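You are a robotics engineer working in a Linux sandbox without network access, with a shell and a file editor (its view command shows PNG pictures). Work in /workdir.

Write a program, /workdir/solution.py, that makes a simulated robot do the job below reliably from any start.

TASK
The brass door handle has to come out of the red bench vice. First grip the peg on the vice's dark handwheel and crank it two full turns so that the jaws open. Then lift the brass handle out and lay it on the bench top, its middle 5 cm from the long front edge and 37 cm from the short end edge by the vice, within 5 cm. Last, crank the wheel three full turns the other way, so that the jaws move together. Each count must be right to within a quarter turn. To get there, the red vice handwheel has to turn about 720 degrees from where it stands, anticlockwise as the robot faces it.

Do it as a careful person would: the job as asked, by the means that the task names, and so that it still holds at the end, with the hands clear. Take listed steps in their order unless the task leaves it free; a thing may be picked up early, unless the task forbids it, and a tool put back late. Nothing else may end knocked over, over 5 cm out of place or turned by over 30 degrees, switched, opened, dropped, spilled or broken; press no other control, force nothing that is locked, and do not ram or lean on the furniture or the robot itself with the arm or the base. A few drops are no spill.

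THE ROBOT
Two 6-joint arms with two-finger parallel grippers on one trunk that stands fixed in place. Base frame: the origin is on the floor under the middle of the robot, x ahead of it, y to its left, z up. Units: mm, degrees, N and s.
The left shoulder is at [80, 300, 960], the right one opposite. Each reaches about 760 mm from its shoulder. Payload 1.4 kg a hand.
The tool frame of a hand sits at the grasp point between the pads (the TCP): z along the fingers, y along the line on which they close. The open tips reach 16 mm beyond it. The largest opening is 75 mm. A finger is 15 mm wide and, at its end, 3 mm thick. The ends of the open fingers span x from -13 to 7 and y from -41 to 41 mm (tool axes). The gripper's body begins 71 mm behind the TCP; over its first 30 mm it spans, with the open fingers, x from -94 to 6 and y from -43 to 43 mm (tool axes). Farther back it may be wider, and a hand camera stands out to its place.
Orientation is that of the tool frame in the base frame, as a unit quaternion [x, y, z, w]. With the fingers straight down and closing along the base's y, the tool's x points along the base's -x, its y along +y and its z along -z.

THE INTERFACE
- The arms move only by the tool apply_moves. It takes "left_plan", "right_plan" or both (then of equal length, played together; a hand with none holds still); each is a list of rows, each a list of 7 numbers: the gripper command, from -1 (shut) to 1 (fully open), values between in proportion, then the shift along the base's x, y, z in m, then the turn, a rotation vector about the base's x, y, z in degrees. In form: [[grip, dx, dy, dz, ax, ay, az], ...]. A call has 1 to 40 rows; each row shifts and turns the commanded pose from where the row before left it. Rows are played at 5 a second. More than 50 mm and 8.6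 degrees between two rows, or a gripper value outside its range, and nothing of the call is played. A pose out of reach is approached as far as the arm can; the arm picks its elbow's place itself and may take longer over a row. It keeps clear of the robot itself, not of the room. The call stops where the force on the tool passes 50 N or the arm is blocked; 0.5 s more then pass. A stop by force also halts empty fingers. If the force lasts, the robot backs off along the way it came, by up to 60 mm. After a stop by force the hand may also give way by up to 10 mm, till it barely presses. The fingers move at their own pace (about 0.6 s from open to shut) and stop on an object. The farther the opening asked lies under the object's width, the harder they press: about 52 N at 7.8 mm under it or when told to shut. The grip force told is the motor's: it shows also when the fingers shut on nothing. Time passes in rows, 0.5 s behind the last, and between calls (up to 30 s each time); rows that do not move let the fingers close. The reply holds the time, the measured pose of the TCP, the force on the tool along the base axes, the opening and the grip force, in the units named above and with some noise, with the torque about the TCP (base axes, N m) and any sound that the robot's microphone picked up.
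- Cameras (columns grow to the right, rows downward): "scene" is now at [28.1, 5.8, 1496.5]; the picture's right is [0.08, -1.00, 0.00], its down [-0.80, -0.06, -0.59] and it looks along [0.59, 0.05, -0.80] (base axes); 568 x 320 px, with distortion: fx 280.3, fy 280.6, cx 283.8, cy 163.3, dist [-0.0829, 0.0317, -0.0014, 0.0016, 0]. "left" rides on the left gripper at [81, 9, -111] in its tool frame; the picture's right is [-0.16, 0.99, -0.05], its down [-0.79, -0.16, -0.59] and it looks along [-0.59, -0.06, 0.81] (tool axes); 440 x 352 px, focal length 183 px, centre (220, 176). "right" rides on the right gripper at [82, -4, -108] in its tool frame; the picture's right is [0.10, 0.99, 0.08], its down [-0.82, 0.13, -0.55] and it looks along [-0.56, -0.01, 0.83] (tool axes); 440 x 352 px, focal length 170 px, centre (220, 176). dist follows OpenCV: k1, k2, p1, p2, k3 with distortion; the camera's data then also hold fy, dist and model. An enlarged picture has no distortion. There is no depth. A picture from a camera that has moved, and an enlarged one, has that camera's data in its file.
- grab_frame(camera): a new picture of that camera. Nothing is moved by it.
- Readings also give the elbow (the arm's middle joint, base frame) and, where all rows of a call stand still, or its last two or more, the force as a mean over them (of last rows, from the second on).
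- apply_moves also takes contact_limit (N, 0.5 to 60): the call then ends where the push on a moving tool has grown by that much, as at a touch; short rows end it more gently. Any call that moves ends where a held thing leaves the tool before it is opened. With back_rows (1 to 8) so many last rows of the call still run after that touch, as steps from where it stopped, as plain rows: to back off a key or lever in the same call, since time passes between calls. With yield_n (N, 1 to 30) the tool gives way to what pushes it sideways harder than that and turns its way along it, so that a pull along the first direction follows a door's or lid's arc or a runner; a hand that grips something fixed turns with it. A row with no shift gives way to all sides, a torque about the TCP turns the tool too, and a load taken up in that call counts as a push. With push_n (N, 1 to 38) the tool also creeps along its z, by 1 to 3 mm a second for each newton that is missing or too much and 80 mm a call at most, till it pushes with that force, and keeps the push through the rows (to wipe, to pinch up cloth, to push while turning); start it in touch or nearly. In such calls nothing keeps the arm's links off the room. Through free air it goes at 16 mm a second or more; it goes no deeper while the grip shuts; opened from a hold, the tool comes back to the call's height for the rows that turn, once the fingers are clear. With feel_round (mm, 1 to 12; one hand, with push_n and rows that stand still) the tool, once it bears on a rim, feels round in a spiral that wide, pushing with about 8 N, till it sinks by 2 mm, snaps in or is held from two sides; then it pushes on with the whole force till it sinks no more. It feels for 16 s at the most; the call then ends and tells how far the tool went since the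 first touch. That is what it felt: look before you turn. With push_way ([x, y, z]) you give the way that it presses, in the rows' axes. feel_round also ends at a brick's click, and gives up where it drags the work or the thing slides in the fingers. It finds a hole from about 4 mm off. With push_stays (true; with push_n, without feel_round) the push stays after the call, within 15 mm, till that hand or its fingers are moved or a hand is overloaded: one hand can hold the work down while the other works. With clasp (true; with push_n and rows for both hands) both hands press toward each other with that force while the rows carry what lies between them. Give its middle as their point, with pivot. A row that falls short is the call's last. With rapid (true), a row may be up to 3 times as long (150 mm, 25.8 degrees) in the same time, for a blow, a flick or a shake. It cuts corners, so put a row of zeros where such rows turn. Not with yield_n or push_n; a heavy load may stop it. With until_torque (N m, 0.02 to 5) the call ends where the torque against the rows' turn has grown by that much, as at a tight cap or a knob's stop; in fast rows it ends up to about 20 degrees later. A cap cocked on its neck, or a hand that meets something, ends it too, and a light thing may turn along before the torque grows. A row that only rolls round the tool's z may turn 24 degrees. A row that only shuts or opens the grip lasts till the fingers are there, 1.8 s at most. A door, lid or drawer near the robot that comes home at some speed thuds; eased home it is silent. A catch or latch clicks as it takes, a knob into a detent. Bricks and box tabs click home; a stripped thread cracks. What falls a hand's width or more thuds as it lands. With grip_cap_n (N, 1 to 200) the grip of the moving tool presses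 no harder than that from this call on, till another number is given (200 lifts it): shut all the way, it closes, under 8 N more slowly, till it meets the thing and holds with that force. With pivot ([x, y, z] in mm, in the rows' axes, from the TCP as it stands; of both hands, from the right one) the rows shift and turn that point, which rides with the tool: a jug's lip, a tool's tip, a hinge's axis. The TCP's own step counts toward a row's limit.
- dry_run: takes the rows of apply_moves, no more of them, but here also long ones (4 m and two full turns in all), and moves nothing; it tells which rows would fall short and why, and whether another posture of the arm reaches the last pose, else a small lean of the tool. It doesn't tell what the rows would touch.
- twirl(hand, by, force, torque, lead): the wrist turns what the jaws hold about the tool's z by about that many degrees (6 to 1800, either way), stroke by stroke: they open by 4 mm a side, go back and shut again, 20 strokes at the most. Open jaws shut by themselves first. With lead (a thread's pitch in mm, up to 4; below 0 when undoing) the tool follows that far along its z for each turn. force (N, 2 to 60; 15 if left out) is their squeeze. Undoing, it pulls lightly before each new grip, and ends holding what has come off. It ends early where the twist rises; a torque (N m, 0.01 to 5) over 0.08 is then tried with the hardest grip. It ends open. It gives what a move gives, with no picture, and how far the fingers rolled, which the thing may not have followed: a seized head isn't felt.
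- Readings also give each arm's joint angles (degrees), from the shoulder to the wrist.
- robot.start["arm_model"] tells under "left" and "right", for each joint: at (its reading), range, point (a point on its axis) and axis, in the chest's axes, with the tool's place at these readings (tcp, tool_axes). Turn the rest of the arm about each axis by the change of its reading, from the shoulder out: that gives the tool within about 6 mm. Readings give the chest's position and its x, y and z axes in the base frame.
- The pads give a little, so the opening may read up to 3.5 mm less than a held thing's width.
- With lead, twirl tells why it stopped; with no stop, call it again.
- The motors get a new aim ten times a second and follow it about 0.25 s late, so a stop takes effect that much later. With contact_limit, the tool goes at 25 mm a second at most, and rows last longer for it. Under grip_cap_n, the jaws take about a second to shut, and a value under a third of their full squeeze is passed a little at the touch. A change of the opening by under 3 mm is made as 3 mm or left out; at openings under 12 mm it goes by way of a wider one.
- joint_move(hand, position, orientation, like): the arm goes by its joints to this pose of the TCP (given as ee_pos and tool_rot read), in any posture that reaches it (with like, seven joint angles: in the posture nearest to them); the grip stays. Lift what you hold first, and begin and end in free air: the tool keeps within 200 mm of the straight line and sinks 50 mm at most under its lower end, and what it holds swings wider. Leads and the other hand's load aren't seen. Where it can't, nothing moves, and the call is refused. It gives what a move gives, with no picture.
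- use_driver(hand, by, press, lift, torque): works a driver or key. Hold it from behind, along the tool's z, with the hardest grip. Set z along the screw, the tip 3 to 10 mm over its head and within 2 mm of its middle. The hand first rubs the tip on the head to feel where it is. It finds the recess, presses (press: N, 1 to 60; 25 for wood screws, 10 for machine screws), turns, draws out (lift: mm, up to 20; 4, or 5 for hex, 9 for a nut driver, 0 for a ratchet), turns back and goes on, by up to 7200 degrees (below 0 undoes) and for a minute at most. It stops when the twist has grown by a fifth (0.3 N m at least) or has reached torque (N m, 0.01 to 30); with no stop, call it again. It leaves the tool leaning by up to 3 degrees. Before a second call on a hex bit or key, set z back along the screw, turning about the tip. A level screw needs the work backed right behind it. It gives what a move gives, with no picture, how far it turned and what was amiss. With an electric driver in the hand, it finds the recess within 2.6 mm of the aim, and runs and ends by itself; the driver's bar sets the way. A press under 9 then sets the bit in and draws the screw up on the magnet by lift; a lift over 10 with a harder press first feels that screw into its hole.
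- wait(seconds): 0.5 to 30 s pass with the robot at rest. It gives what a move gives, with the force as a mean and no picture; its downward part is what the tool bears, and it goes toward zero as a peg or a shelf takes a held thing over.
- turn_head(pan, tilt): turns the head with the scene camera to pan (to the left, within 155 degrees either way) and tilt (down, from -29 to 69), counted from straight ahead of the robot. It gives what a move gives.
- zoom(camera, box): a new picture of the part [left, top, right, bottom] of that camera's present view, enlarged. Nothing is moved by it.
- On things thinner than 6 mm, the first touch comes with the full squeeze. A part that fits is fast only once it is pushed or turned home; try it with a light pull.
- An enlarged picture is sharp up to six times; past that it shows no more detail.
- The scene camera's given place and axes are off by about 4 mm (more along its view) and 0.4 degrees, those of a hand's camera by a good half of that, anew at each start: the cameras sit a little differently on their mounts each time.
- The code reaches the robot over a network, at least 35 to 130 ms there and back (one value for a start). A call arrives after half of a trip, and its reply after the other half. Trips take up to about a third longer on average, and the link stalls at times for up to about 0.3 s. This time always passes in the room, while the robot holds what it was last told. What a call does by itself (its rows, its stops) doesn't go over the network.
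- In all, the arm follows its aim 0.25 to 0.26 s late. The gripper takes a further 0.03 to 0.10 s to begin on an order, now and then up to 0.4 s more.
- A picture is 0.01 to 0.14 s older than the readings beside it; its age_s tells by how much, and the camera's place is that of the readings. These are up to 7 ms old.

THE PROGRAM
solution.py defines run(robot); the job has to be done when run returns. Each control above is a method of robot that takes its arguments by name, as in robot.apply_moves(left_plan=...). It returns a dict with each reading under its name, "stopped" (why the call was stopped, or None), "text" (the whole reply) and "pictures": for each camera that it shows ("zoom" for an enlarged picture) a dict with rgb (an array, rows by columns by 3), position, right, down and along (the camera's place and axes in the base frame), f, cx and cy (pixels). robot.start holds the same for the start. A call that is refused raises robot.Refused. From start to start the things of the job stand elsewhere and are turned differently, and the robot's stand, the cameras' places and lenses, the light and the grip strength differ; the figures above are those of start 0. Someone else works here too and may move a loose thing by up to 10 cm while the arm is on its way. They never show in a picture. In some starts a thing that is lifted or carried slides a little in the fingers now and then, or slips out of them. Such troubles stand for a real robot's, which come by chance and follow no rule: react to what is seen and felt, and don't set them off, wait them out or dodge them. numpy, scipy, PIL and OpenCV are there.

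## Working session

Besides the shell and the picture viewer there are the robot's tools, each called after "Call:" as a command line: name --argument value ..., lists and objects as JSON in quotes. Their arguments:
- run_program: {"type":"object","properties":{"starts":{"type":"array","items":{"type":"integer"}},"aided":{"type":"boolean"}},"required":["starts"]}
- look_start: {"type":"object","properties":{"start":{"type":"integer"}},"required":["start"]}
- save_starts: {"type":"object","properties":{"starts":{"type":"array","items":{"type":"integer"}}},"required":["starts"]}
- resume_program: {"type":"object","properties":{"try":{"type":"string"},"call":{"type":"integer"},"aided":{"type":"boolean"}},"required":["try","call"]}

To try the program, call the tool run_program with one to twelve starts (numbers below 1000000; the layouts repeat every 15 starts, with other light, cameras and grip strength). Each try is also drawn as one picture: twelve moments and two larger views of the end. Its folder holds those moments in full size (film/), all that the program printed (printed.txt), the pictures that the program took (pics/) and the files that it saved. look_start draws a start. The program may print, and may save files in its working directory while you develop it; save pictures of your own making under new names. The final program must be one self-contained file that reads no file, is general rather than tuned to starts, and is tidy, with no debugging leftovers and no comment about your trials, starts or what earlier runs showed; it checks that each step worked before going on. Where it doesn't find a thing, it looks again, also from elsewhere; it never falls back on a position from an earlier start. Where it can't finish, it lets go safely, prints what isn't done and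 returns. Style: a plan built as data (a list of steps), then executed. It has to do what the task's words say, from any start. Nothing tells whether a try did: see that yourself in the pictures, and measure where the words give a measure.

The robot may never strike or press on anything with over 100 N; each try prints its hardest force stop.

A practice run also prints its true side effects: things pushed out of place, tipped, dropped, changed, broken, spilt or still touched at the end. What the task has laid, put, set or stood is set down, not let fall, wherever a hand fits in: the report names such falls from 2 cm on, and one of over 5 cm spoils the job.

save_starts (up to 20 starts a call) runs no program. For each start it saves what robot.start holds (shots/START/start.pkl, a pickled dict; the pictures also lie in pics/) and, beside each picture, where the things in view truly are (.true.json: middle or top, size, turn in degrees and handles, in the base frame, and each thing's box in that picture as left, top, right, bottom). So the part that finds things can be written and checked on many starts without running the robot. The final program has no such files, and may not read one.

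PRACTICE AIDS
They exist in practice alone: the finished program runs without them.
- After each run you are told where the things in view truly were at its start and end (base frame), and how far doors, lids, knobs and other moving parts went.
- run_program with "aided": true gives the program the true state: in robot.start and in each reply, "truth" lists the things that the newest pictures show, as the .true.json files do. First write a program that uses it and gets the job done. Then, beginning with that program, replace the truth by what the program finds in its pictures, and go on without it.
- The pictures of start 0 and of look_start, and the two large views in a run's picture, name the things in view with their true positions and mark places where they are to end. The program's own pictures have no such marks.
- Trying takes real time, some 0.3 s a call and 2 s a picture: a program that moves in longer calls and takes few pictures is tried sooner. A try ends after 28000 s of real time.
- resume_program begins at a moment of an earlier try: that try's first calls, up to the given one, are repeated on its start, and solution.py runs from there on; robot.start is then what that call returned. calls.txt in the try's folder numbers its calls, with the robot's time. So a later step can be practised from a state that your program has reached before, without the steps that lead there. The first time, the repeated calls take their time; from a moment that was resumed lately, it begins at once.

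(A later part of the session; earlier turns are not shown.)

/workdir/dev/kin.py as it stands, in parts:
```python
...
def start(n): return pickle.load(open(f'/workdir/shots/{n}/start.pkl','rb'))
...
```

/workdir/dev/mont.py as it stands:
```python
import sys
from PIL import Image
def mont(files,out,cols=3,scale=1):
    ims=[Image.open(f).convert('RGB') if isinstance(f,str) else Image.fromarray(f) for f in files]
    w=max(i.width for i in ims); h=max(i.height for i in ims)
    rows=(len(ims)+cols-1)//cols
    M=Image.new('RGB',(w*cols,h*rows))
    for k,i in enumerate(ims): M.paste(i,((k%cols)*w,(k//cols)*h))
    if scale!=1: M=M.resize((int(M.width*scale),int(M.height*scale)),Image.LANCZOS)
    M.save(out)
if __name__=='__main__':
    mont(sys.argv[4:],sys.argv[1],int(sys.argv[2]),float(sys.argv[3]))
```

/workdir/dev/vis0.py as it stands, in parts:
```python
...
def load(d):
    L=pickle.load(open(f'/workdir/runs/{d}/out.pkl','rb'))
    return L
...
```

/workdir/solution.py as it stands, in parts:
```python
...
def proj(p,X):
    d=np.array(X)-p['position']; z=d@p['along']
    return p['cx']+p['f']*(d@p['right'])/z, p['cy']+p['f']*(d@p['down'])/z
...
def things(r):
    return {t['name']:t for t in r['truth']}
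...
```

View /tmp/a.png

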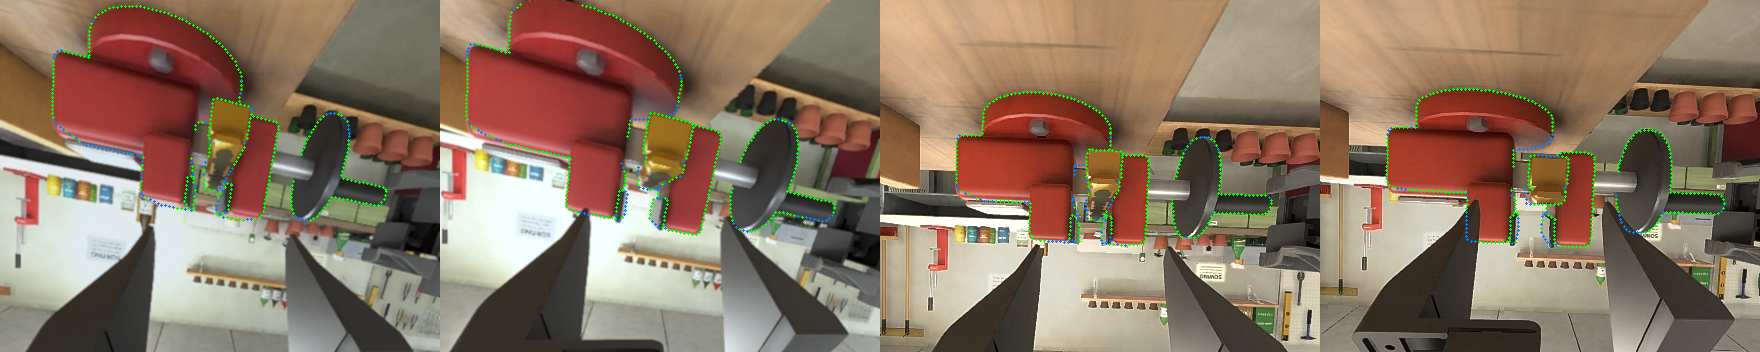

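```bash
cd /workdir
cat > dev/p1_geom.py <<'E'
"""Crank the bench vice open, lay its brass handle on the bench, crank it shut.

An outline model of the vice, the handle and the bench corner is fitted to the
pictures. The head camera tells where things are; each hand's camera tells how
far that hand is from its readings. The job itself is the list PLAN at the end.

Units are mm and degrees. A pose is a 4 x 4 matrix; a step is six numbers, a
shift and a rotation vector. The vice frame has its origin on the screw's axis
at the fixed jaw's face: x to the right, y away from the wheel, z up.
"""
import copy
import itertools
from dataclasses import dataclass, field, replace

import cv2
import numpy as np
from scipy.spatial import ConvexHull
from scipy.spatial.transform import Rotation


class Trouble(Exception):
    """A step did not work."""


# ------------------------------------------------------------------ geometry

X, Y, Z = np.eye(3)
norm = np.linalg.norm


def unit(vector):
    return np.asarray(vector, float) / norm(vector)


def ramp(value, zero, one):
    return np.clip((value - zero) / (one - zero), 0, 1)


def wrap(angle):
    return (angle + 180) % 360 - 180


def rotation(vector):
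    return cv2.Rodrigues(np.radians(np.asarray(vector, float)))[0]


def pose(point=(0, 0, 0), axes=np.eye(3)):
    matrix = np.eye(4)
    matrix[:3, :3], matrix[:3, 3] = axes, point
    return matrix


def turned(vector):
    return pose(axes=rotation(vector))


def apply(matrix, points):
    return np.asarray(points, float) @ matrix[:3, :3].T + matrix[:3, 3]


def nudge(start, step):
    return pose(start[:3, 3] + step[:3], rotation(step[3:]) @ start[:3, :3])


def step_between(start, end):
    turn = Rotation.from_matrix(end[:3, :3] @ start[:3, :3].T)
    return np.r_[end[:3, 3] - start[:3, 3], turn.as_rotvec(degrees=True)]


def line(start, end, shift=25, turn=10):
    """Poses after start up to end, no farther apart than shift and turn."""
    step = step_between(start, end)
    count = int(max(norm(step[:3]) / shift, norm(step[3:]) / turn)) + 1
    return [nudge(start, step * (i + 1) / count) for i in range(count)]


def raised(start, height):
    return pose(height * Z) @ start


def drawn_back(tool, distance):
    return tool @ pose(-distance * Z)


# -------------------------------------------------------------------- shapes
# The proportions of the things. Their common size is measured at each start.

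PITCH = 6            # jaw travel per turn of the wheel
CRANK_RADIUS = 42
PEG_RADIUS = 10
PEG_END = -159       # y of the peg's free end when the jaws are shut
JAW_TOP = 65
BENCH_TOP = -60
FOOT_AT = 80         # from the handle's middle to the middle of a foot
HALF_HEIGHT = 17     # of the handle on its feet
HALF_WIDTH = 14


def box(x, y, z, radius=0):
    """Corner points of a box with rounded edges."""
    low, high = np.array([x, y, z], float).T
    bulge = np.array([unit(d) for d in itertools.product((0, 1), repeat=3) if any(d)])
    corner = (high - low) / 2 - radius + radius * (bulge if radius else bulge[:1])
    return np.vstack([(low + high) / 2 + corner * signs
                      for signs in itertools.product((-1, 1), repeat=3)])


def cylinder(axis, span, radius, centre=(0, 0), sides=28):
    angles = np.linspace(0, 2 * np.pi, sides, endpoint=False)
    ring = centre + radius * np.c_[np.cos(angles), np.sin(angles)]
    return np.vstack([np.insert(ring, axis, end, axis=1) for end in span])


class Part:
    """A convex piece of one colour that moves with its group."""

    def __init__(self, group, colour, points):
        self.group, self.colour, self.points = group, colour, points
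        self.faces = np.unique(ConvexHull(points).equations.round(5), axis=0)

    def distance(self, points):
        """Least distance of the points (group's frame) from the piece."""
        return (points @ self.faces[:, :3].T + self.faces[:, 3]).max(axis=1).min()

    def depths(self, eye, rays):
        """Where each ray (group's frame) enters the piece; inf for a miss."""
        slope = rays @ self.faces[:, :3].T + 1e-12
        depth = -(self.faces[:, :3] @ eye + self.faces[:, 3]) / slope
        enter = np.where(slope < 0, depth, 0).max(axis=1)
        leave = np.where(slope > 0, depth, np.inf).min(axis=1)
        return np.where(enter < leave, enter, np.inf)


PARTS = [
    Part("body", "red", cylinder(2, (BENCH_TOP, -43), 69.5, (0, 35))),
    Part("body", "red", box((-31.5, 31.5), (7, 127), (-43, 17), 8)),
    Part("body", "steel", box((-25, 25), (58, 112), (17, 24))),
    Part("body", "red", box((-50, 50), (5, 45), (15, JAW_TOP), 6)),
    Part("body", "dark", box((-50, 50), (0, 5), (39, 64), 1)),
    Part("slide", "dark", box((-50, 50), (-5, 0), (39, 64), 1)),
    Part("slide", "red", box((-50, 50), (-40, -5), (-20, JAW_TOP), 6)),
    Part("slide", "steel", cylinder(1, (-95, 50), 11, sides=12)),
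    Part("slide", "dark", cylinder(1, (-104.5, -95), 54.5)),
    Part("peg", "dark", cylinder(1, (PEG_END, -104), PEG_RADIUS, (CRANK_RADIUS, 0), 16)),
    Part("handle", "brass", box((-100, 100), (-12, 12), (5, HALF_HEIGHT), 4)),
    *(Part("handle", "brass",
           box((x - 10, x + 10), (-HALF_WIDTH, HALF_WIDTH), (-HALF_HEIGHT, 5), 2))
      for x in (-FOOT_AT, FOOT_AT)),
    Part("bench", "wood", box((0, 720), (0, 720), (BENCH_TOP - 40, BENCH_TOP))),
]
WHOLE_BENCH = Part("bench", "wood", box((0, 2400), (0, 900), (-1000, BENCH_TOP)))
VICE = ("body", "slide", "peg")
EVERYTHING = VICE + ("handle", "bench")


def finger_points(gap, side):
    """Points on one finger, in the tool frame."""
    sections = [(16, -10, 3), (4, -20, 6), (-8, -31, 9), (-22, -44, 13),
                (-38, -60, 19), (-52, -88, 25), (-66, -94, 25)]
    return np.array([(x, side * (gap / 2 + y), z) for z, back, thick in sections
                     for x in np.linspace(back, 6, 5) for y in (0, thick)])


def hand_points(gap):
    """Points on the fingers, the palm, the wrist and the camera on its stalk."""
    palm = list(itertools.product(np.linspace(-94, 6, 5), np.linspace(-43, 43, 5), (-71, -90)))
    wrist = cylinder(2, (-115, -140, -170, -205), 36, (-44, 0), 8)
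    stalk = np.linspace((0, 0, -111), (70, 0, -111), 4)
    camera = box((68, 94), (-18, 18), (-124, -98))
    return np.vstack([finger_points(gap, -1), finger_points(gap, 1), palm, wrist, stalk, camera])


@dataclass(frozen=True, eq=False)
class Scene:
    """What is believed of the vice, the handle and the bench."""

    origin: np.ndarray
    yaw: float
    scale: float = 1.0
    gap: float = 2 * HALF_WIDTH     # between the jaws
    peg: float = 0.0                # anticlockwise from three o'clock, counting whole turns
    front: float = 0.0              # y of the bench's front edge
    end: float = 0.0                # x of the bench's end edge
    handle: np.ndarray = field(default_factory=lambda: pose((0, -18, 10)))

    @property
    def frame(self):
        return pose(self.origin, rotation(self.yaw * Z))

    def to_base(self, local):
        return self.frame @ pose(self.scale * local[:3, 3], local[:3, :3])

    def to_vice(self, base):
        local = np.linalg.inv(self.frame) @ base
        return pose(local[:3, 3] / self.scale, local[:3, :3])

    def placements(self):
        """For each group, the map from its own frame to the base frame."""
        body = self.frame @ pose(axes=self.scale * np.eye(3))
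        slide = body @ pose(-self.gap * Y)
        return {"body": body, "slide": slide, "peg": slide @ turned(-self.peg * Y),
                "handle": body @ self.handle, "bench": body @ pose((self.end, self.front, 0))}

    def point(self, group, point=(0, 0, 0)):
        return apply(self.placements()[group], point)

    def cranked(self, angle):
        return replace(self, peg=self.peg + angle, gap=self.gap + PITCH * angle / 360)

    def changed(self, changes):
        values = {}
        for name, change in changes.items():
            if name == "handle":
                values[name] = nudge(self.handle, change)
            else:
                values[name] = getattr(self, name) + np.squeeze(change)
        return replace(self, **values)

    def clearance(self, points, groups=EVERYTHING):
        local = {group: apply(np.linalg.inv(matrix), points)
                 for group, matrix in self.placements().items() if group in groups}
        return self.scale * min(part.distance(local[part.group])
                                for part in PARTS + [WHOLE_BENCH] if part.group in groups)


E
cat > dev/p2_see.py <<'E'
# -------------------------------------------------------------------- seeing

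HEAD_DOUBT = (2, 2, 2, 0.2, 0.2, 0.2)   # how far a camera may be from its given pose
HAND_DOUBT = (7, 7, 7, 4, 4, 4)
GOOD_FIT = 0.5                          # share of an outline that has to lie on edges


class View:
    """A picture with its camera; error is a step about the pivot."""

    def __init__(self, picture, tool=None, gap=None):
        self.rgb = np.ascontiguousarray(picture["rgb"], np.uint8)
        self.size = np.array(self.rgb.shape[1::-1])
        self.focal = picture["f"]
        self.centre = np.array([picture["cx"], picture["cy"]]) - 0.5
        if picture.get("dist") is not None:
            matrix = np.c_[np.diag([self.focal, self.focal, 0])[:, :2], np.r_[self.centre, 1]]
            self.rgb = cv2.undistort(self.rgb, matrix, np.array(picture["dist"], float))
        axes = np.column_stack([picture[name] for name in ("right", "down", "along")])
        self.given = self.camera = pose(picture["position"], Rotation.from_matrix(axes).as_matrix())
        self.error = np.zeros(6)
        self.on_hand = tool is not None
        self.pivot = (tool if self.on_hand else self.given)[:3, 3]
        self.doubt = HAND_DOUBT if self.on_hand else HEAD_DOUBT
        self.free = np.ones(self.rgb.shape[:2], np.float32)
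        if self.on_hand:
            self._mask_hand(tool, gap)
        self._sort_colours()

    def _mask_hand(self, tool, gap):
        palm = box((-94, 6), (-60, 60), (-110, -60))
        for points in (finger_points(gap, -1), finger_points(gap, 1), palm):
            self.fill(self.free, apply(tool, points), 0)
        rim = int(0.04 * self.focal)
        self.free = cv2.erode(self.free, np.ones((rim, rim), np.uint8))

    def _sort_colours(self):
        self.smooth = cv2.GaussianBlur(self.rgb.astype(np.float32), (0, 0), 0.8)
        red, green, blue = self.smooth.transpose(2, 0, 1)
        light = red + green + blue + 30
        redness, yellowness = (red + blue - 2 * green) / light, (green - blue) / light
        not_red = ramp(redness, 0.15, 0.08)
        self.colours = {
            "red": ramp(redness, 0.1, 0.2) * ramp((red - blue) / light, 0.05, 0.12),
            "dark": ramp(light, 330, 240) * ramp(np.hypot(redness, yellowness), 0.12, 0.06),
            "brass": ramp(yellowness, 0.12, 0.2) * not_red,
            "wood": ramp((red - blue) / light, 0.06, 0.14) * not_red,
        }

    def corrected(self, error):
        view = copy.copy(self)
        view.error = error
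        view.camera = nudge(pose(self.pivot), error) @ pose(-self.pivot) @ self.given
        return view

    @property
    def eye(self):
        return self.camera[:3, 3]

    def depth(self, points):
        return (points - self.eye) @ self.camera[:3, 2]

    def project(self, points):
        local = (points - self.eye) @ self.camera[:3, :3]
        return self.centre + self.focal * local[..., :2] / np.maximum(local[..., 2:], 1)

    def rays(self, pixels):
        flat = (np.asarray(pixels) - self.centre) / self.focal
        return flat @ self.camera[:3, :2].T + self.camera[:3, 2]

    def fill(self, image, points, value):
        hull = cv2.convexHull(self.project(points).round().astype(np.int32))
        cv2.fillConvexPoly(image, hull, value)


def pick(image, pixels):
    """The image's values at an array of rows of pixels; zero outside it."""
    return cv2.remap(image, pixels.astype(np.float32), None, cv2.INTER_LINEAR)


class Outline:
    """Points along the outlines that the parts of some groups show in a view."""

    def __init__(self, view, scene, groups, hiding=EVERYTHING):
        self.view = view
        placed = scene.placements()
        rows = np.vstack([np.empty((0, 8))] + [
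            self._trace(index, placed[part.group])
            for index, part in enumerate(PARTS) if part.group in groups])
        rows = rows[np.all((rows[:, 4:6] > 5) & (rows[:, 4:6] < view.size - 6), axis=1)]
        rows = rows[view.free[rows[:, 5].astype(int), rows[:, 4].astype(int)] > 0]
        if hiding and len(rows):
            rows = rows[self._shown(rows, placed, hiding)]
        parts = [PARTS[int(index)] for index in rows[:, 0]]
        self.group = np.array([part.group for part in parts], str)
        self.colour = np.array([part.colour for part in parts], str)
        self.points, self.pixels, self.normals = rows[:, 1:4], rows[:, 4:6], rows[:, 6:8]

    def _trace(self, index, placement):
        """Rows of part number, point, pixel and outward normal, 4 pixels apart."""
        points = PARTS[index].points
        corners = apply(placement, points)
        depth, pixels = self.view.depth(corners), self.view.project(corners)
        if depth.min() < 20:
            return np.empty((0, 8))
        first = cv2.convexHull(pixels.astype(np.float32), returnPoints=False)[:, 0]
        second = np.roll(first, -1)
        ends = np.r_[0, np.cumsum(norm(pixels[second] - pixels[first], axis=1))]
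        along = np.arange(0, ends[-1], 4)
        edge = np.searchsorted(ends, along, "right") - 1
        a, b, length = first[edge], second[edge], np.diff(ends)[edge, None]
        share = (along - ends[edge])[:, None] / length
        near, far = share / depth[b, None], (1 - share) / depth[a, None]
        way = (pixels[b] - pixels[a]) / length
        return np.c_[np.full(len(a), index), (near * points[b] + far * points[a]) / (near + far),
                     pixels[a] + share * length * way, way[:, 1], -way[:, 0]]

    def _shown(self, rows, placed, hiding):
        """Which points are neither hidden nor set against their own colour."""
        own, count = rows[:, 0].astype(int), len(rows)
        rays = self.view.rays(np.vstack([rows[:, 4:6] + side * rows[:, 6:8] for side in (-1.5, 1.5)]))
        depths = np.full((len(PARTS) + 1, 2 * count), np.inf)
        depths[-1] = 1e6
        for index, part in enumerate(PARTS):
            if part.group in hiding:
                back = np.linalg.inv(placed[part.group])
                depths[index] = part.depths(apply(back, self.view.eye), rays @ back[:3, :3].T)
        inner, outer = depths[:, :count], depths[:, count:]
        colours = np.array(["peg" if part.group == "peg" else part.colour for part in PARTS] + [""])
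        return ((inner.argmin(axis=0) == own) & (outer.min(axis=0) > inner.min(axis=0) - 6)
                & (colours[outer.argmin(axis=0)] != colours[own]))

    def match(self, reach):
        """Seek each point's edge within reach pixels; return how good the edges are."""
        self.targets, self.weights = self.pixels, np.zeros(len(self.pixels))
        if not len(self.pixels):
            return self.weights
        offsets = np.arange(-reach - 3, reach + 4)
        across = self.pixels[:, None] + offsets[:, None] * self.normals[:, None]
        sideways = self.normals[:, None, ::-1] * (-1.5, 1.5)

        def profile(image):
            return sum(pick(image, across + side * sideways) for side in (-1, 0, 1)) / 3

        rgb, own = profile(self.view.smooth), np.zeros(across.shape[:2])
        for colour in set(self.colour):
            own[self.colour == colour] = profile(self.view.colours[colour])[self.colour == colour]
        slope = norm(rgb[:, 4:-2] - rgb[:, 2:-4], axis=2)
        inside = np.maximum(own[:, :-6], own[:, 1:-5])
        outside = np.minimum(own[:, 6:], own[:, 5:-1]) * (self.group != "peg")[:, None]
        fits = (0.1 + inside) * (1.15 - outside)
        fits[self.colour == "brass"] = 0.5 + 0.5 * fits[self.colour == "brass"]   # it is tarnished
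        score = slope / (slope + 0.1 * norm(rgb[:, 3:-3], axis=2) + 2) * fits
        score *= np.exp(-0.5 * (offsets[3:-3] / reach) ** 2)
        free = pick(self.view.free, across)
        score *= free[:, :-6] * free[:, 6:]
        peaks = (slope[:, 1:-1] >= slope[:, :-2]) & (slope[:, 1:-1] >= slope[:, 2:])
        score = score[:, 1:-1] * peaks
        best = score.argmax(axis=1) + 1
        before, at, after = (slope[np.arange(len(best)), best + i] for i in (-1, 0, 1))
        between = np.clip((after - before) / np.maximum(2 * (2 * at - before - after), 1e-6), -0.5, 0.5)
        self.targets = self.pixels + (best - reach + between)[:, None] * self.normals
        self.weights = score.max(axis=1)
        return self.weights

    def misses(self, view, placed):
        """Pixels from each point to its edge."""
        points = np.empty_like(self.points)
        for group, matrix in placed.items():
            points[self.group == group] = apply(matrix, self.points[self.group == group])
        return ((view.project(points) - self.targets) * self.normals).sum(axis=1)


def agreement(view, scene, groups):
    """The share of these groups' outline that lies on edges of the right colour."""
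    outline = Outline(view, scene, groups)
    weights = outline.match(3)
    near = norm(outline.targets - outline.pixels, axis=1) < 1.6
    return np.sum(near & (weights > 0.15)) / max(len(weights), 20)


def best_guess(view, scenes, group):
    """The scene in which the group's outline meets the best edges."""
    def merit(scene):
        weights = Outline(view, scene, (group,), hiding=()).match(3)
        return weights.sum() / max(len(weights), 20)
    return max(scenes, key=merit)


def refine(scene, views, doubts, groups=EVERYTHING, reaches=(10, 7, 5, 4, 3)):
    """Fit the fields named in doubts, and each camera's error, to the edges."""
    spreads = [np.atleast_1d(doubt) for doubt in (*doubts.values(), *(v.doubt for v in views))]
    cuts, spread = np.cumsum([len(s) for s in spreads])[:-1], np.concatenate(spreads)
    values = np.zeros(len(spread))
    values[-6 * len(views):] = np.concatenate([view.error / view.doubt for view in views])

    def unpack(values):
        pieces = np.split(values * spread, cuts)
        return (scene.changed(dict(zip(doubts, pieces))),
                [view.corrected(error) for view, error in zip(views, pieces[len(doubts):])])

    def misses(values, outlines):
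        guess, cameras = unpack(values)
        placed = guess.placements()
        return np.concatenate([o.misses(view, placed) for o, view in zip(outlines, cameras)])

    for reach in reaches:
        guess, cameras = unpack(values)
        outlines = [Outline(view, guess, set(groups) - {"bench"} if view.on_hand else groups, groups)
                    for view in cameras]
        trust = 0.3 * np.concatenate([outline.match(reach) for outline in outlines])
        miss, identity = misses(values, outlines), np.eye(len(values))
        slopes = np.column_stack([misses(values + 1e-3 * row, outlines) - miss for row in identity]) * 1e3
        change = np.zeros(len(values))
        for width in reach * np.array([1, 0.7, 0.5, 0.35, 0.25, 0.25]):
            weighted = slopes.T * trust / (1 + ((miss + slopes @ change) / width) ** 2)
            change = -np.linalg.solve(weighted @ slopes + identity, weighted @ miss + values)
        values = values + change
    return unpack(values)


def colour_match(view, scene, reach):
    """Slide a drawing of the vice over the picture: best merit and its pixel shift."""
    placed = scene.placements()
    pieces = [(apply(placed[part.group], part.points), part.colour)
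              for part in PARTS if part.group in ("body", "slide")]
    pieces.sort(key=lambda piece: -norm(piece[0].mean(axis=0) - view.eye))
    merit, energy = 0, 1e-6
    for colour in ("red", "dark"):
        drawing = np.zeros_like(view.free)
        for points, own in pieces:
            view.fill(drawing, points, float(own == colour))
        drawing, seen = cv2.pyrDown(drawing), cv2.pyrDown(view.colours[colour] * view.free)
        drawing -= cv2.GaussianBlur(drawing, (0, 0), 6)
        merit = merit + cv2.matchTemplate(np.pad(seen, reach // 2), drawing, cv2.TM_CCORR)
        energy += np.sum(drawing ** 2)
    _, best, _, place = cv2.minMaxLoc(merit)
    return best / np.sqrt(energy), 2 * (np.array(place) - reach // 2)


def red_spots(view, height):
    """Red patches that could be a vice within reach, taken to be at that height."""
    mask = cv2.morphologyEx(np.uint8(view.colours["red"] > 0.6), cv2.MORPH_CLOSE, np.ones((9, 9)))
    _, _, stats, centres = cv2.connectedComponentsWithStats(mask)
    spots = []
    for area, ray in zip(stats[1:, cv2.CC_STAT_AREA], view.rays(centres[1:])):
        depth = (height - view.eye[2]) / min(ray[2], -1e-3)
        spot, width = view.eye + depth * ray, np.sqrt(area) * depth / view.focal
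        if norm(spot[:2]) < 1100 and 50 < width < 260:
            spots.append((abs(np.log(width / 130)), spot))
    return [spot for _, spot in sorted(spots, key=lambda pair: pair[0])]


def recognise_vice(view, spot):
    """Fit the vice to a close view of a red spot, its size not yet known."""
    facing = np.degrees(np.arctan2(spot[1], spot[0]))
    guesses = []
    for yaw, farther in itertools.product(np.arange(-84, 85, 8) + facing, (0.92, 1, 1.08)):
        scene = Scene(view.eye + farther * (spot - view.eye), yaw)
        merit, shift = colour_match(view, scene, 70)
        origin = view.eye + view.depth(scene.origin) * view.rays(view.project(scene.origin) + shift)
        guesses.append((merit, replace(scene, origin=origin)))
    guesses.sort(key=lambda pair: -pair[0])
    groups, doubts = ("body", "slide"), {"origin": (40, 40, 40), "yaw": 8, "gap": 5}
    fits = [refine(scene, [view], doubts, groups, (12, 10, 7, 5, 4))[0] for _, scene in guesses[:3]]
    return max(fits, key=lambda scene: agreement(view, scene, groups))


def seek_peg(view, scene):
    return best_guess(view, [replace(scene, peg=scene.peg + a) for a in range(-180, 180, 3)], "peg")


def seek_bench_corner(view, scene):
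    scene = replace(scene, end=-300)
    scene = best_guess(view, [replace(scene, front=y) for y in range(-150, -20, 2)], "bench")
    return best_guess(view, [replace(scene, end=x) for x in range(-300, -70, 2)], "bench")


def align_hand_view(view, scene):
    """Roughly turn and shift a hand's camera so that the vice lies where it is seen."""
    middle, guesses = scene.point("slide", (0, -30, 10)), []
    for farther in np.linspace(-0.15, 0.15, 11):
        moved = view.corrected(view.error + np.r_[farther * (view.eye - middle), 0, 0, 0])
        guesses.append((*colour_match(moved, scene, 80), moved))
    _, shift, moved = max(guesses, key=lambda guess: guess[0])
    seen, true = unit(moved.rays(moved.project(middle) + shift)), unit(middle - moved.eye)
    camera = nudge(moved.camera, np.r_[0, 0, 0, np.degrees(np.cross(seen, true))])
    pivot = pose(view.pivot)
    return view.corrected(step_between(pivot, camera @ np.linalg.inv(view.given) @ pivot))


E
cat > dev/lib.py <<'E'
import pickle,glob,sys,time
from mont import mont
exec(''.join(open(f).read() for f in sorted(glob.glob('/workdir/dev/p[0-9]_*.py'))))
np.set_printoptions(precision=1,suppress=True,linewidth=200)
def draw(view,scene,groups=EVERYTHING):
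    o=Outline(view,scene,set(groups)-({'bench'} if view.on_hand else set())); w=o.match(3); d=norm(o.targets-o.pixels,axis=1)
    im=view.rgb.copy(); im[view.free==0]//=2
    for p,ok in zip(o.pixels,(d<1.6)&(w>.15)): cv2.circle(im,(int(p[0]+.5),int(p[1]+.5)),1,(0,255,0) if ok else (0,128,255),-1)
    return im
def true_scene(tr):
    T={t['name']:t for t in tr}; W=T['red vice handwheel']; a=unit(W['axis'])
    s=T['brass door handle']['size'][0]/200; yaw=np.degrees(np.arctan2(-a[1],-a[0]))-90
    gap=W['now']/60
    return Scene(np.array(W['pivot'])-a*s*(95+gap),yaw,s,gap,W['now']-1710,-84,-170)
E
cat > dev/t1.py <<'E'
from lib import *
ims=[]
for d in ('008_start15','008_start2','008_start25','008_start12'):
    L=pickle.load(open(f'/workdir/runs/{d}/out.pkl','rb')); T=true_scene(L[0]['truth']); t=time.time()
    spots=red_spots(View(L[0]['pictures']['scene']),960)
    v=View(L[2]['pictures']['zoom']); s=recognise_vice(v,spots[0]); t1=time.time()-t
    s=seek_bench_corner(v,seek_peg(v,s))
    D=dict(origin=(40,40,40),yaw=3,gap=3,peg=5,front=5,end=5,handle=(10,5,.5,2,2,3))
    s,(v,)=refine(s,[v],D,reaches=(6,5,4,3))
    print(d,len(spots),s.origin-T.origin,np.array([s.yaw-T.yaw,s.gap,s.peg,s.front,s.end]),s.handle[:3,3],[round(float(agreement(v,s,(g,))),2) for g in EVERYTHING],round(t1,1),round(time.time()-t,1))
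    ims.append(draw(v,s))
    def hv(z):
        r=z['read'];sd=z['side']; return View(z['pictures']['zoom'],pose(r[sd+'_ee_pos'],Rotation.from_quat(r[sd+'_tool_rot']).as_matrix()),75)
    h=align_hand_view(hv(L[4]),s)
    s,(v,h)=refine(s,[v,h],dict(D,scale=.04),reaches=(14,10,7,5,4,3))
    print('  scale',round(s.scale,3),T.scale,s.origin-T.origin,h.error)
    for z in L[3:]:
        h=align_hand_view(hv(z),s); _,(h,)=refine(s,[h],{},reaches=(14,10,7,5,4,3)); print('   ',h.error,round(agreement(h,s,VICE),2))
    ims.append(draw(h,s))
mont(ims[:4],'/tmp/a.png',4,.8)
E
cd dev; python3 t1.py
```

```text
Traceback (most recent call last):
  File "/workdir/dev/t1.py", line 6, in <module>
    v=View(L[2]['pictures']['zoom']); s=recognise_vice(v,spots[0]); t1=time.time()-t
                                        ~~~~~~~~~~~~~~^^^^^^^^^^^^
  File "<string>", line 490, in recognise_vice
  File "<string>", line 436, in refine
  File "<string>", line 372, in match
KeyError: np.str_('steel')
```

View /tmp/a.png

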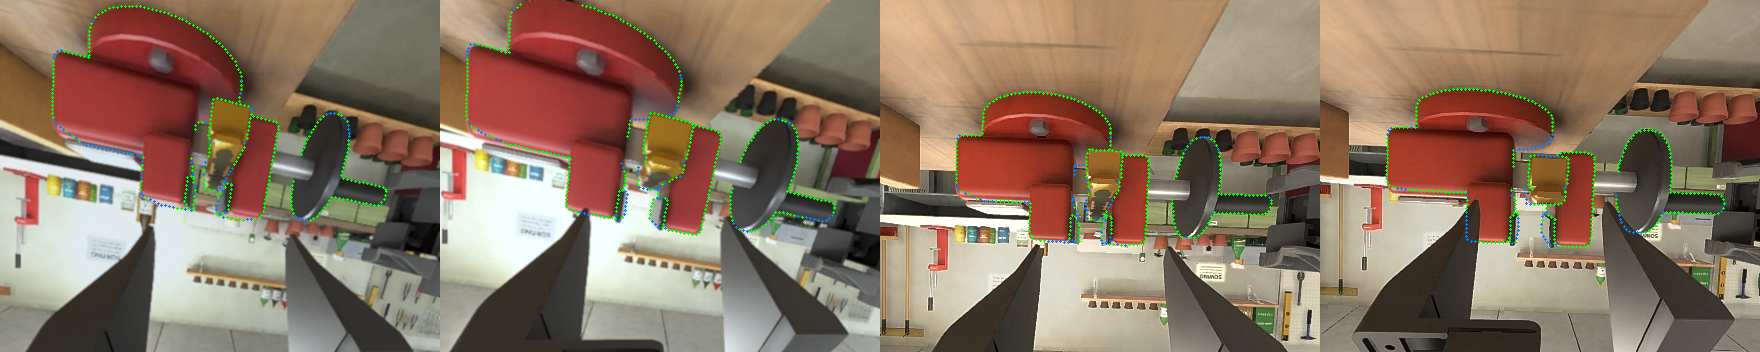

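```bash
cd /workdir/dev; sed -i 's/for index, part in enumerate(PARTS) if part.group in groups\])/for index, part in enumerate(PARTS) if part.group in groups and part.colour in view.colours])/' p2_see.py; python3 t1.py
```

```text
008_start15 1 [ 2.  -1.4 -3.5] [  -0.1   27.5   30.   -82.  -168.3] [ -0.2 -20.6   9.9] [0.92, 0.76, 0.93, 0.67, 0.97] 0.5 0.8
  scale 0.978 1.0 [-6.9 -2.7  5.7] [-1.9 -1.1 -2.6  1.8  1.4  1.8]
    [-2.4  2.1  0.3  0.9  0.9  1.8] 0.96
    [-1.9 -1.1 -2.6  1.7  1.4  1.9] 0.93
    [ 2.4 -4.3 -3.6  1.   1.6  1.1] 0.79
    [-3.5 -1.7 -6.5  0.8  1.9  1.4] 0.78
    [-7.3 -0.7  7.5 -1.2 -0.2  1.1] 0.8
008_start2 1 [ 10.4  16.5 -28.3] [ 180.    25.   -60.   -96.2 -287.3] [  1.3 -16.3  10. ] [0.35, 0.25, 0.0, 0.44, 0.2] 0.5 0.7
  scale 0.968 1.0 [-9.7 18.  -9.4] [-2.5  1.5 -4.2 -1.9  4.   1.7]
    [  8.9  -7.5 -13.2  -2.9   0.7   1.3] 0.26
    [-2.2 -0.2 -0.3 -0.8  4.1  1.9] 0.04
    [-3.   2.4 -0.   2.9  1.7  2. ] 0.27
    [15.1 15.1 -1.1 -3.  -8.   3.1] 0.18
    [12.6 15.   8.3  0.2 -7.5  2.3] 0.13
008_start25 1 [-39.4  10.1   7.2] [ 181.1   32.6  -60.  -105.5  -89.9] [  0.6 -10.9   9.9] [0.36, 0.63, 0.0, 0.71, 0.0] 0.5 0.7
  scale 0.991 1.02 [-44.   11.2  11.5] [ 0.6 -6.8 -0.8 -0.8 -2.2  3.5]
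    [-4.3  2.   0.7  0.7 -1.   5.1] 0.26
    [ 0.5 -7.  -0.8 -0.9 -2.2  3.6] 0.08
    [-6.7  2.7  7.8  2.8 -1.4  0.8] 0.22
    [-11.6   9.6  -2.1  -1.5   0.5  -2.3] 0.27
    [-12.3   2.4  16.2   7.   -3.4   7.7] 0.26
008_start12 1 [ 14.7  16.2 -25.7] [ 179.5   25.6  -54.   -91.2 -265. ] [ -5.3 -16.9  10. ] [0.35, 0.28, 0.0, 0.63, 0.21] 0.5 0.7
  scale 0.956 1.0 [-24.2  23.3   8.5] [ 3.   4.3 -1.6  4.   1.7  1.2]
    [  5.7   0.2 -11.2   0.1  -0.5  -4.2] 0.27
    [-4.8 -0.7 -8.5  0.7 -2.9 -2.8] 0.04
    [-1.1  0.1 -0.6  0.4  0.4 -2.5] 0.21
    [16.1 17.6 -7.3  1.6 -5.4  4.3] 0.23
    [ 1.6  4.7 -1.  -0.8 -2.6  3.4] 0.19
```

```bash
cd /workdir/dev; sed -i 's/facing = np.degrees(np.arctan2(spot\[1\], spot\[0\]))$/facing = np.degrees(np.arctan2(spot[1], spot[0])) - 90/' p2_see.py; python3 t1.py | tail -21
```

```text
008_start2 1 [  3.7   0.3 -10.6] [   0.    29.7   28.7  -83.2 -167.1] [ -0.2 -21.5  10. ] [0.82, 0.75, 0.72, 0.8, 0.76] 0.5 0.7
  scale 0.991 1.0 [-1.2  1.6 -5.2] [-3.4 -3.4 -4.  -1.7  0.7  2. ]
    [-3.2 -0.9 -6.8 -2.2  0.7  1.1] 0.88
    [-3.4 -3.4 -3.9 -2.1  0.9  2.1] 0.91
    [-2.9 -4.7  0.2 -0.1  1.1  2. ] 0.8
    [-3.7  5.8  4.3 -2.9 -6.3  1.8] 0.75
    [-1.9  3.4  3.4  1.1 -6.1  3.3] 0.38
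008_start25 1 [-5.4  9.3  5.5] [   0.1   30.7   28.4  -84.2 -167.8] [ -0.3 -21.   10. ] [0.91, 0.87, 0.76, 0.87, 0.88] 0.5 0.7
  scale 0.998 1.02 [-6.   8.3  6.7] [-1.2  3.7 -0.4  1.   0.8 -0.1]
    [ 2.1 13.5 -1.6  0.5 -0.4  0.4] 0.93
    [-1.2  3.8 -0.5  1.1  0.8 -0.1] 0.95
    [-2.1  2.2  9.   1.3  0.8 -0.1] 0.77
    [-7.5  6.  -3.5  0.   1.4  0.6] 0.7
    [-10.6  12.3  15.2   0.4  -3.9   1.2] 0.65
008_start12 1 [ 7.4  0.8 -6.8] [  -0.2   29.1   27.8  -83.  -167.7] [  0.2 -22.6   9.9] [0.93, 0.74, 0.86, 0.8, 0.96] 0.5 0.7
  scale 0.979 1.0 [-5.6  2.8  5.7] [-4.5  5.2 -4.1  1.8  0.9 -3. ]
    [ 1.2  2.1 -6.7  1.9  1.1 -2.6] 0.92
    [-4.5  5.2 -4.1  1.8  0.9 -3. ] 0.95
    [-6.   8.4  0.1  1.8  1.  -2.4] 0.77
    [-2.   5.6 -0.8 -1.2 -0.2  0.8] 0.76
    [-0.4  3.2  1.7 -1.9  0.5  0.8] 0.8
```

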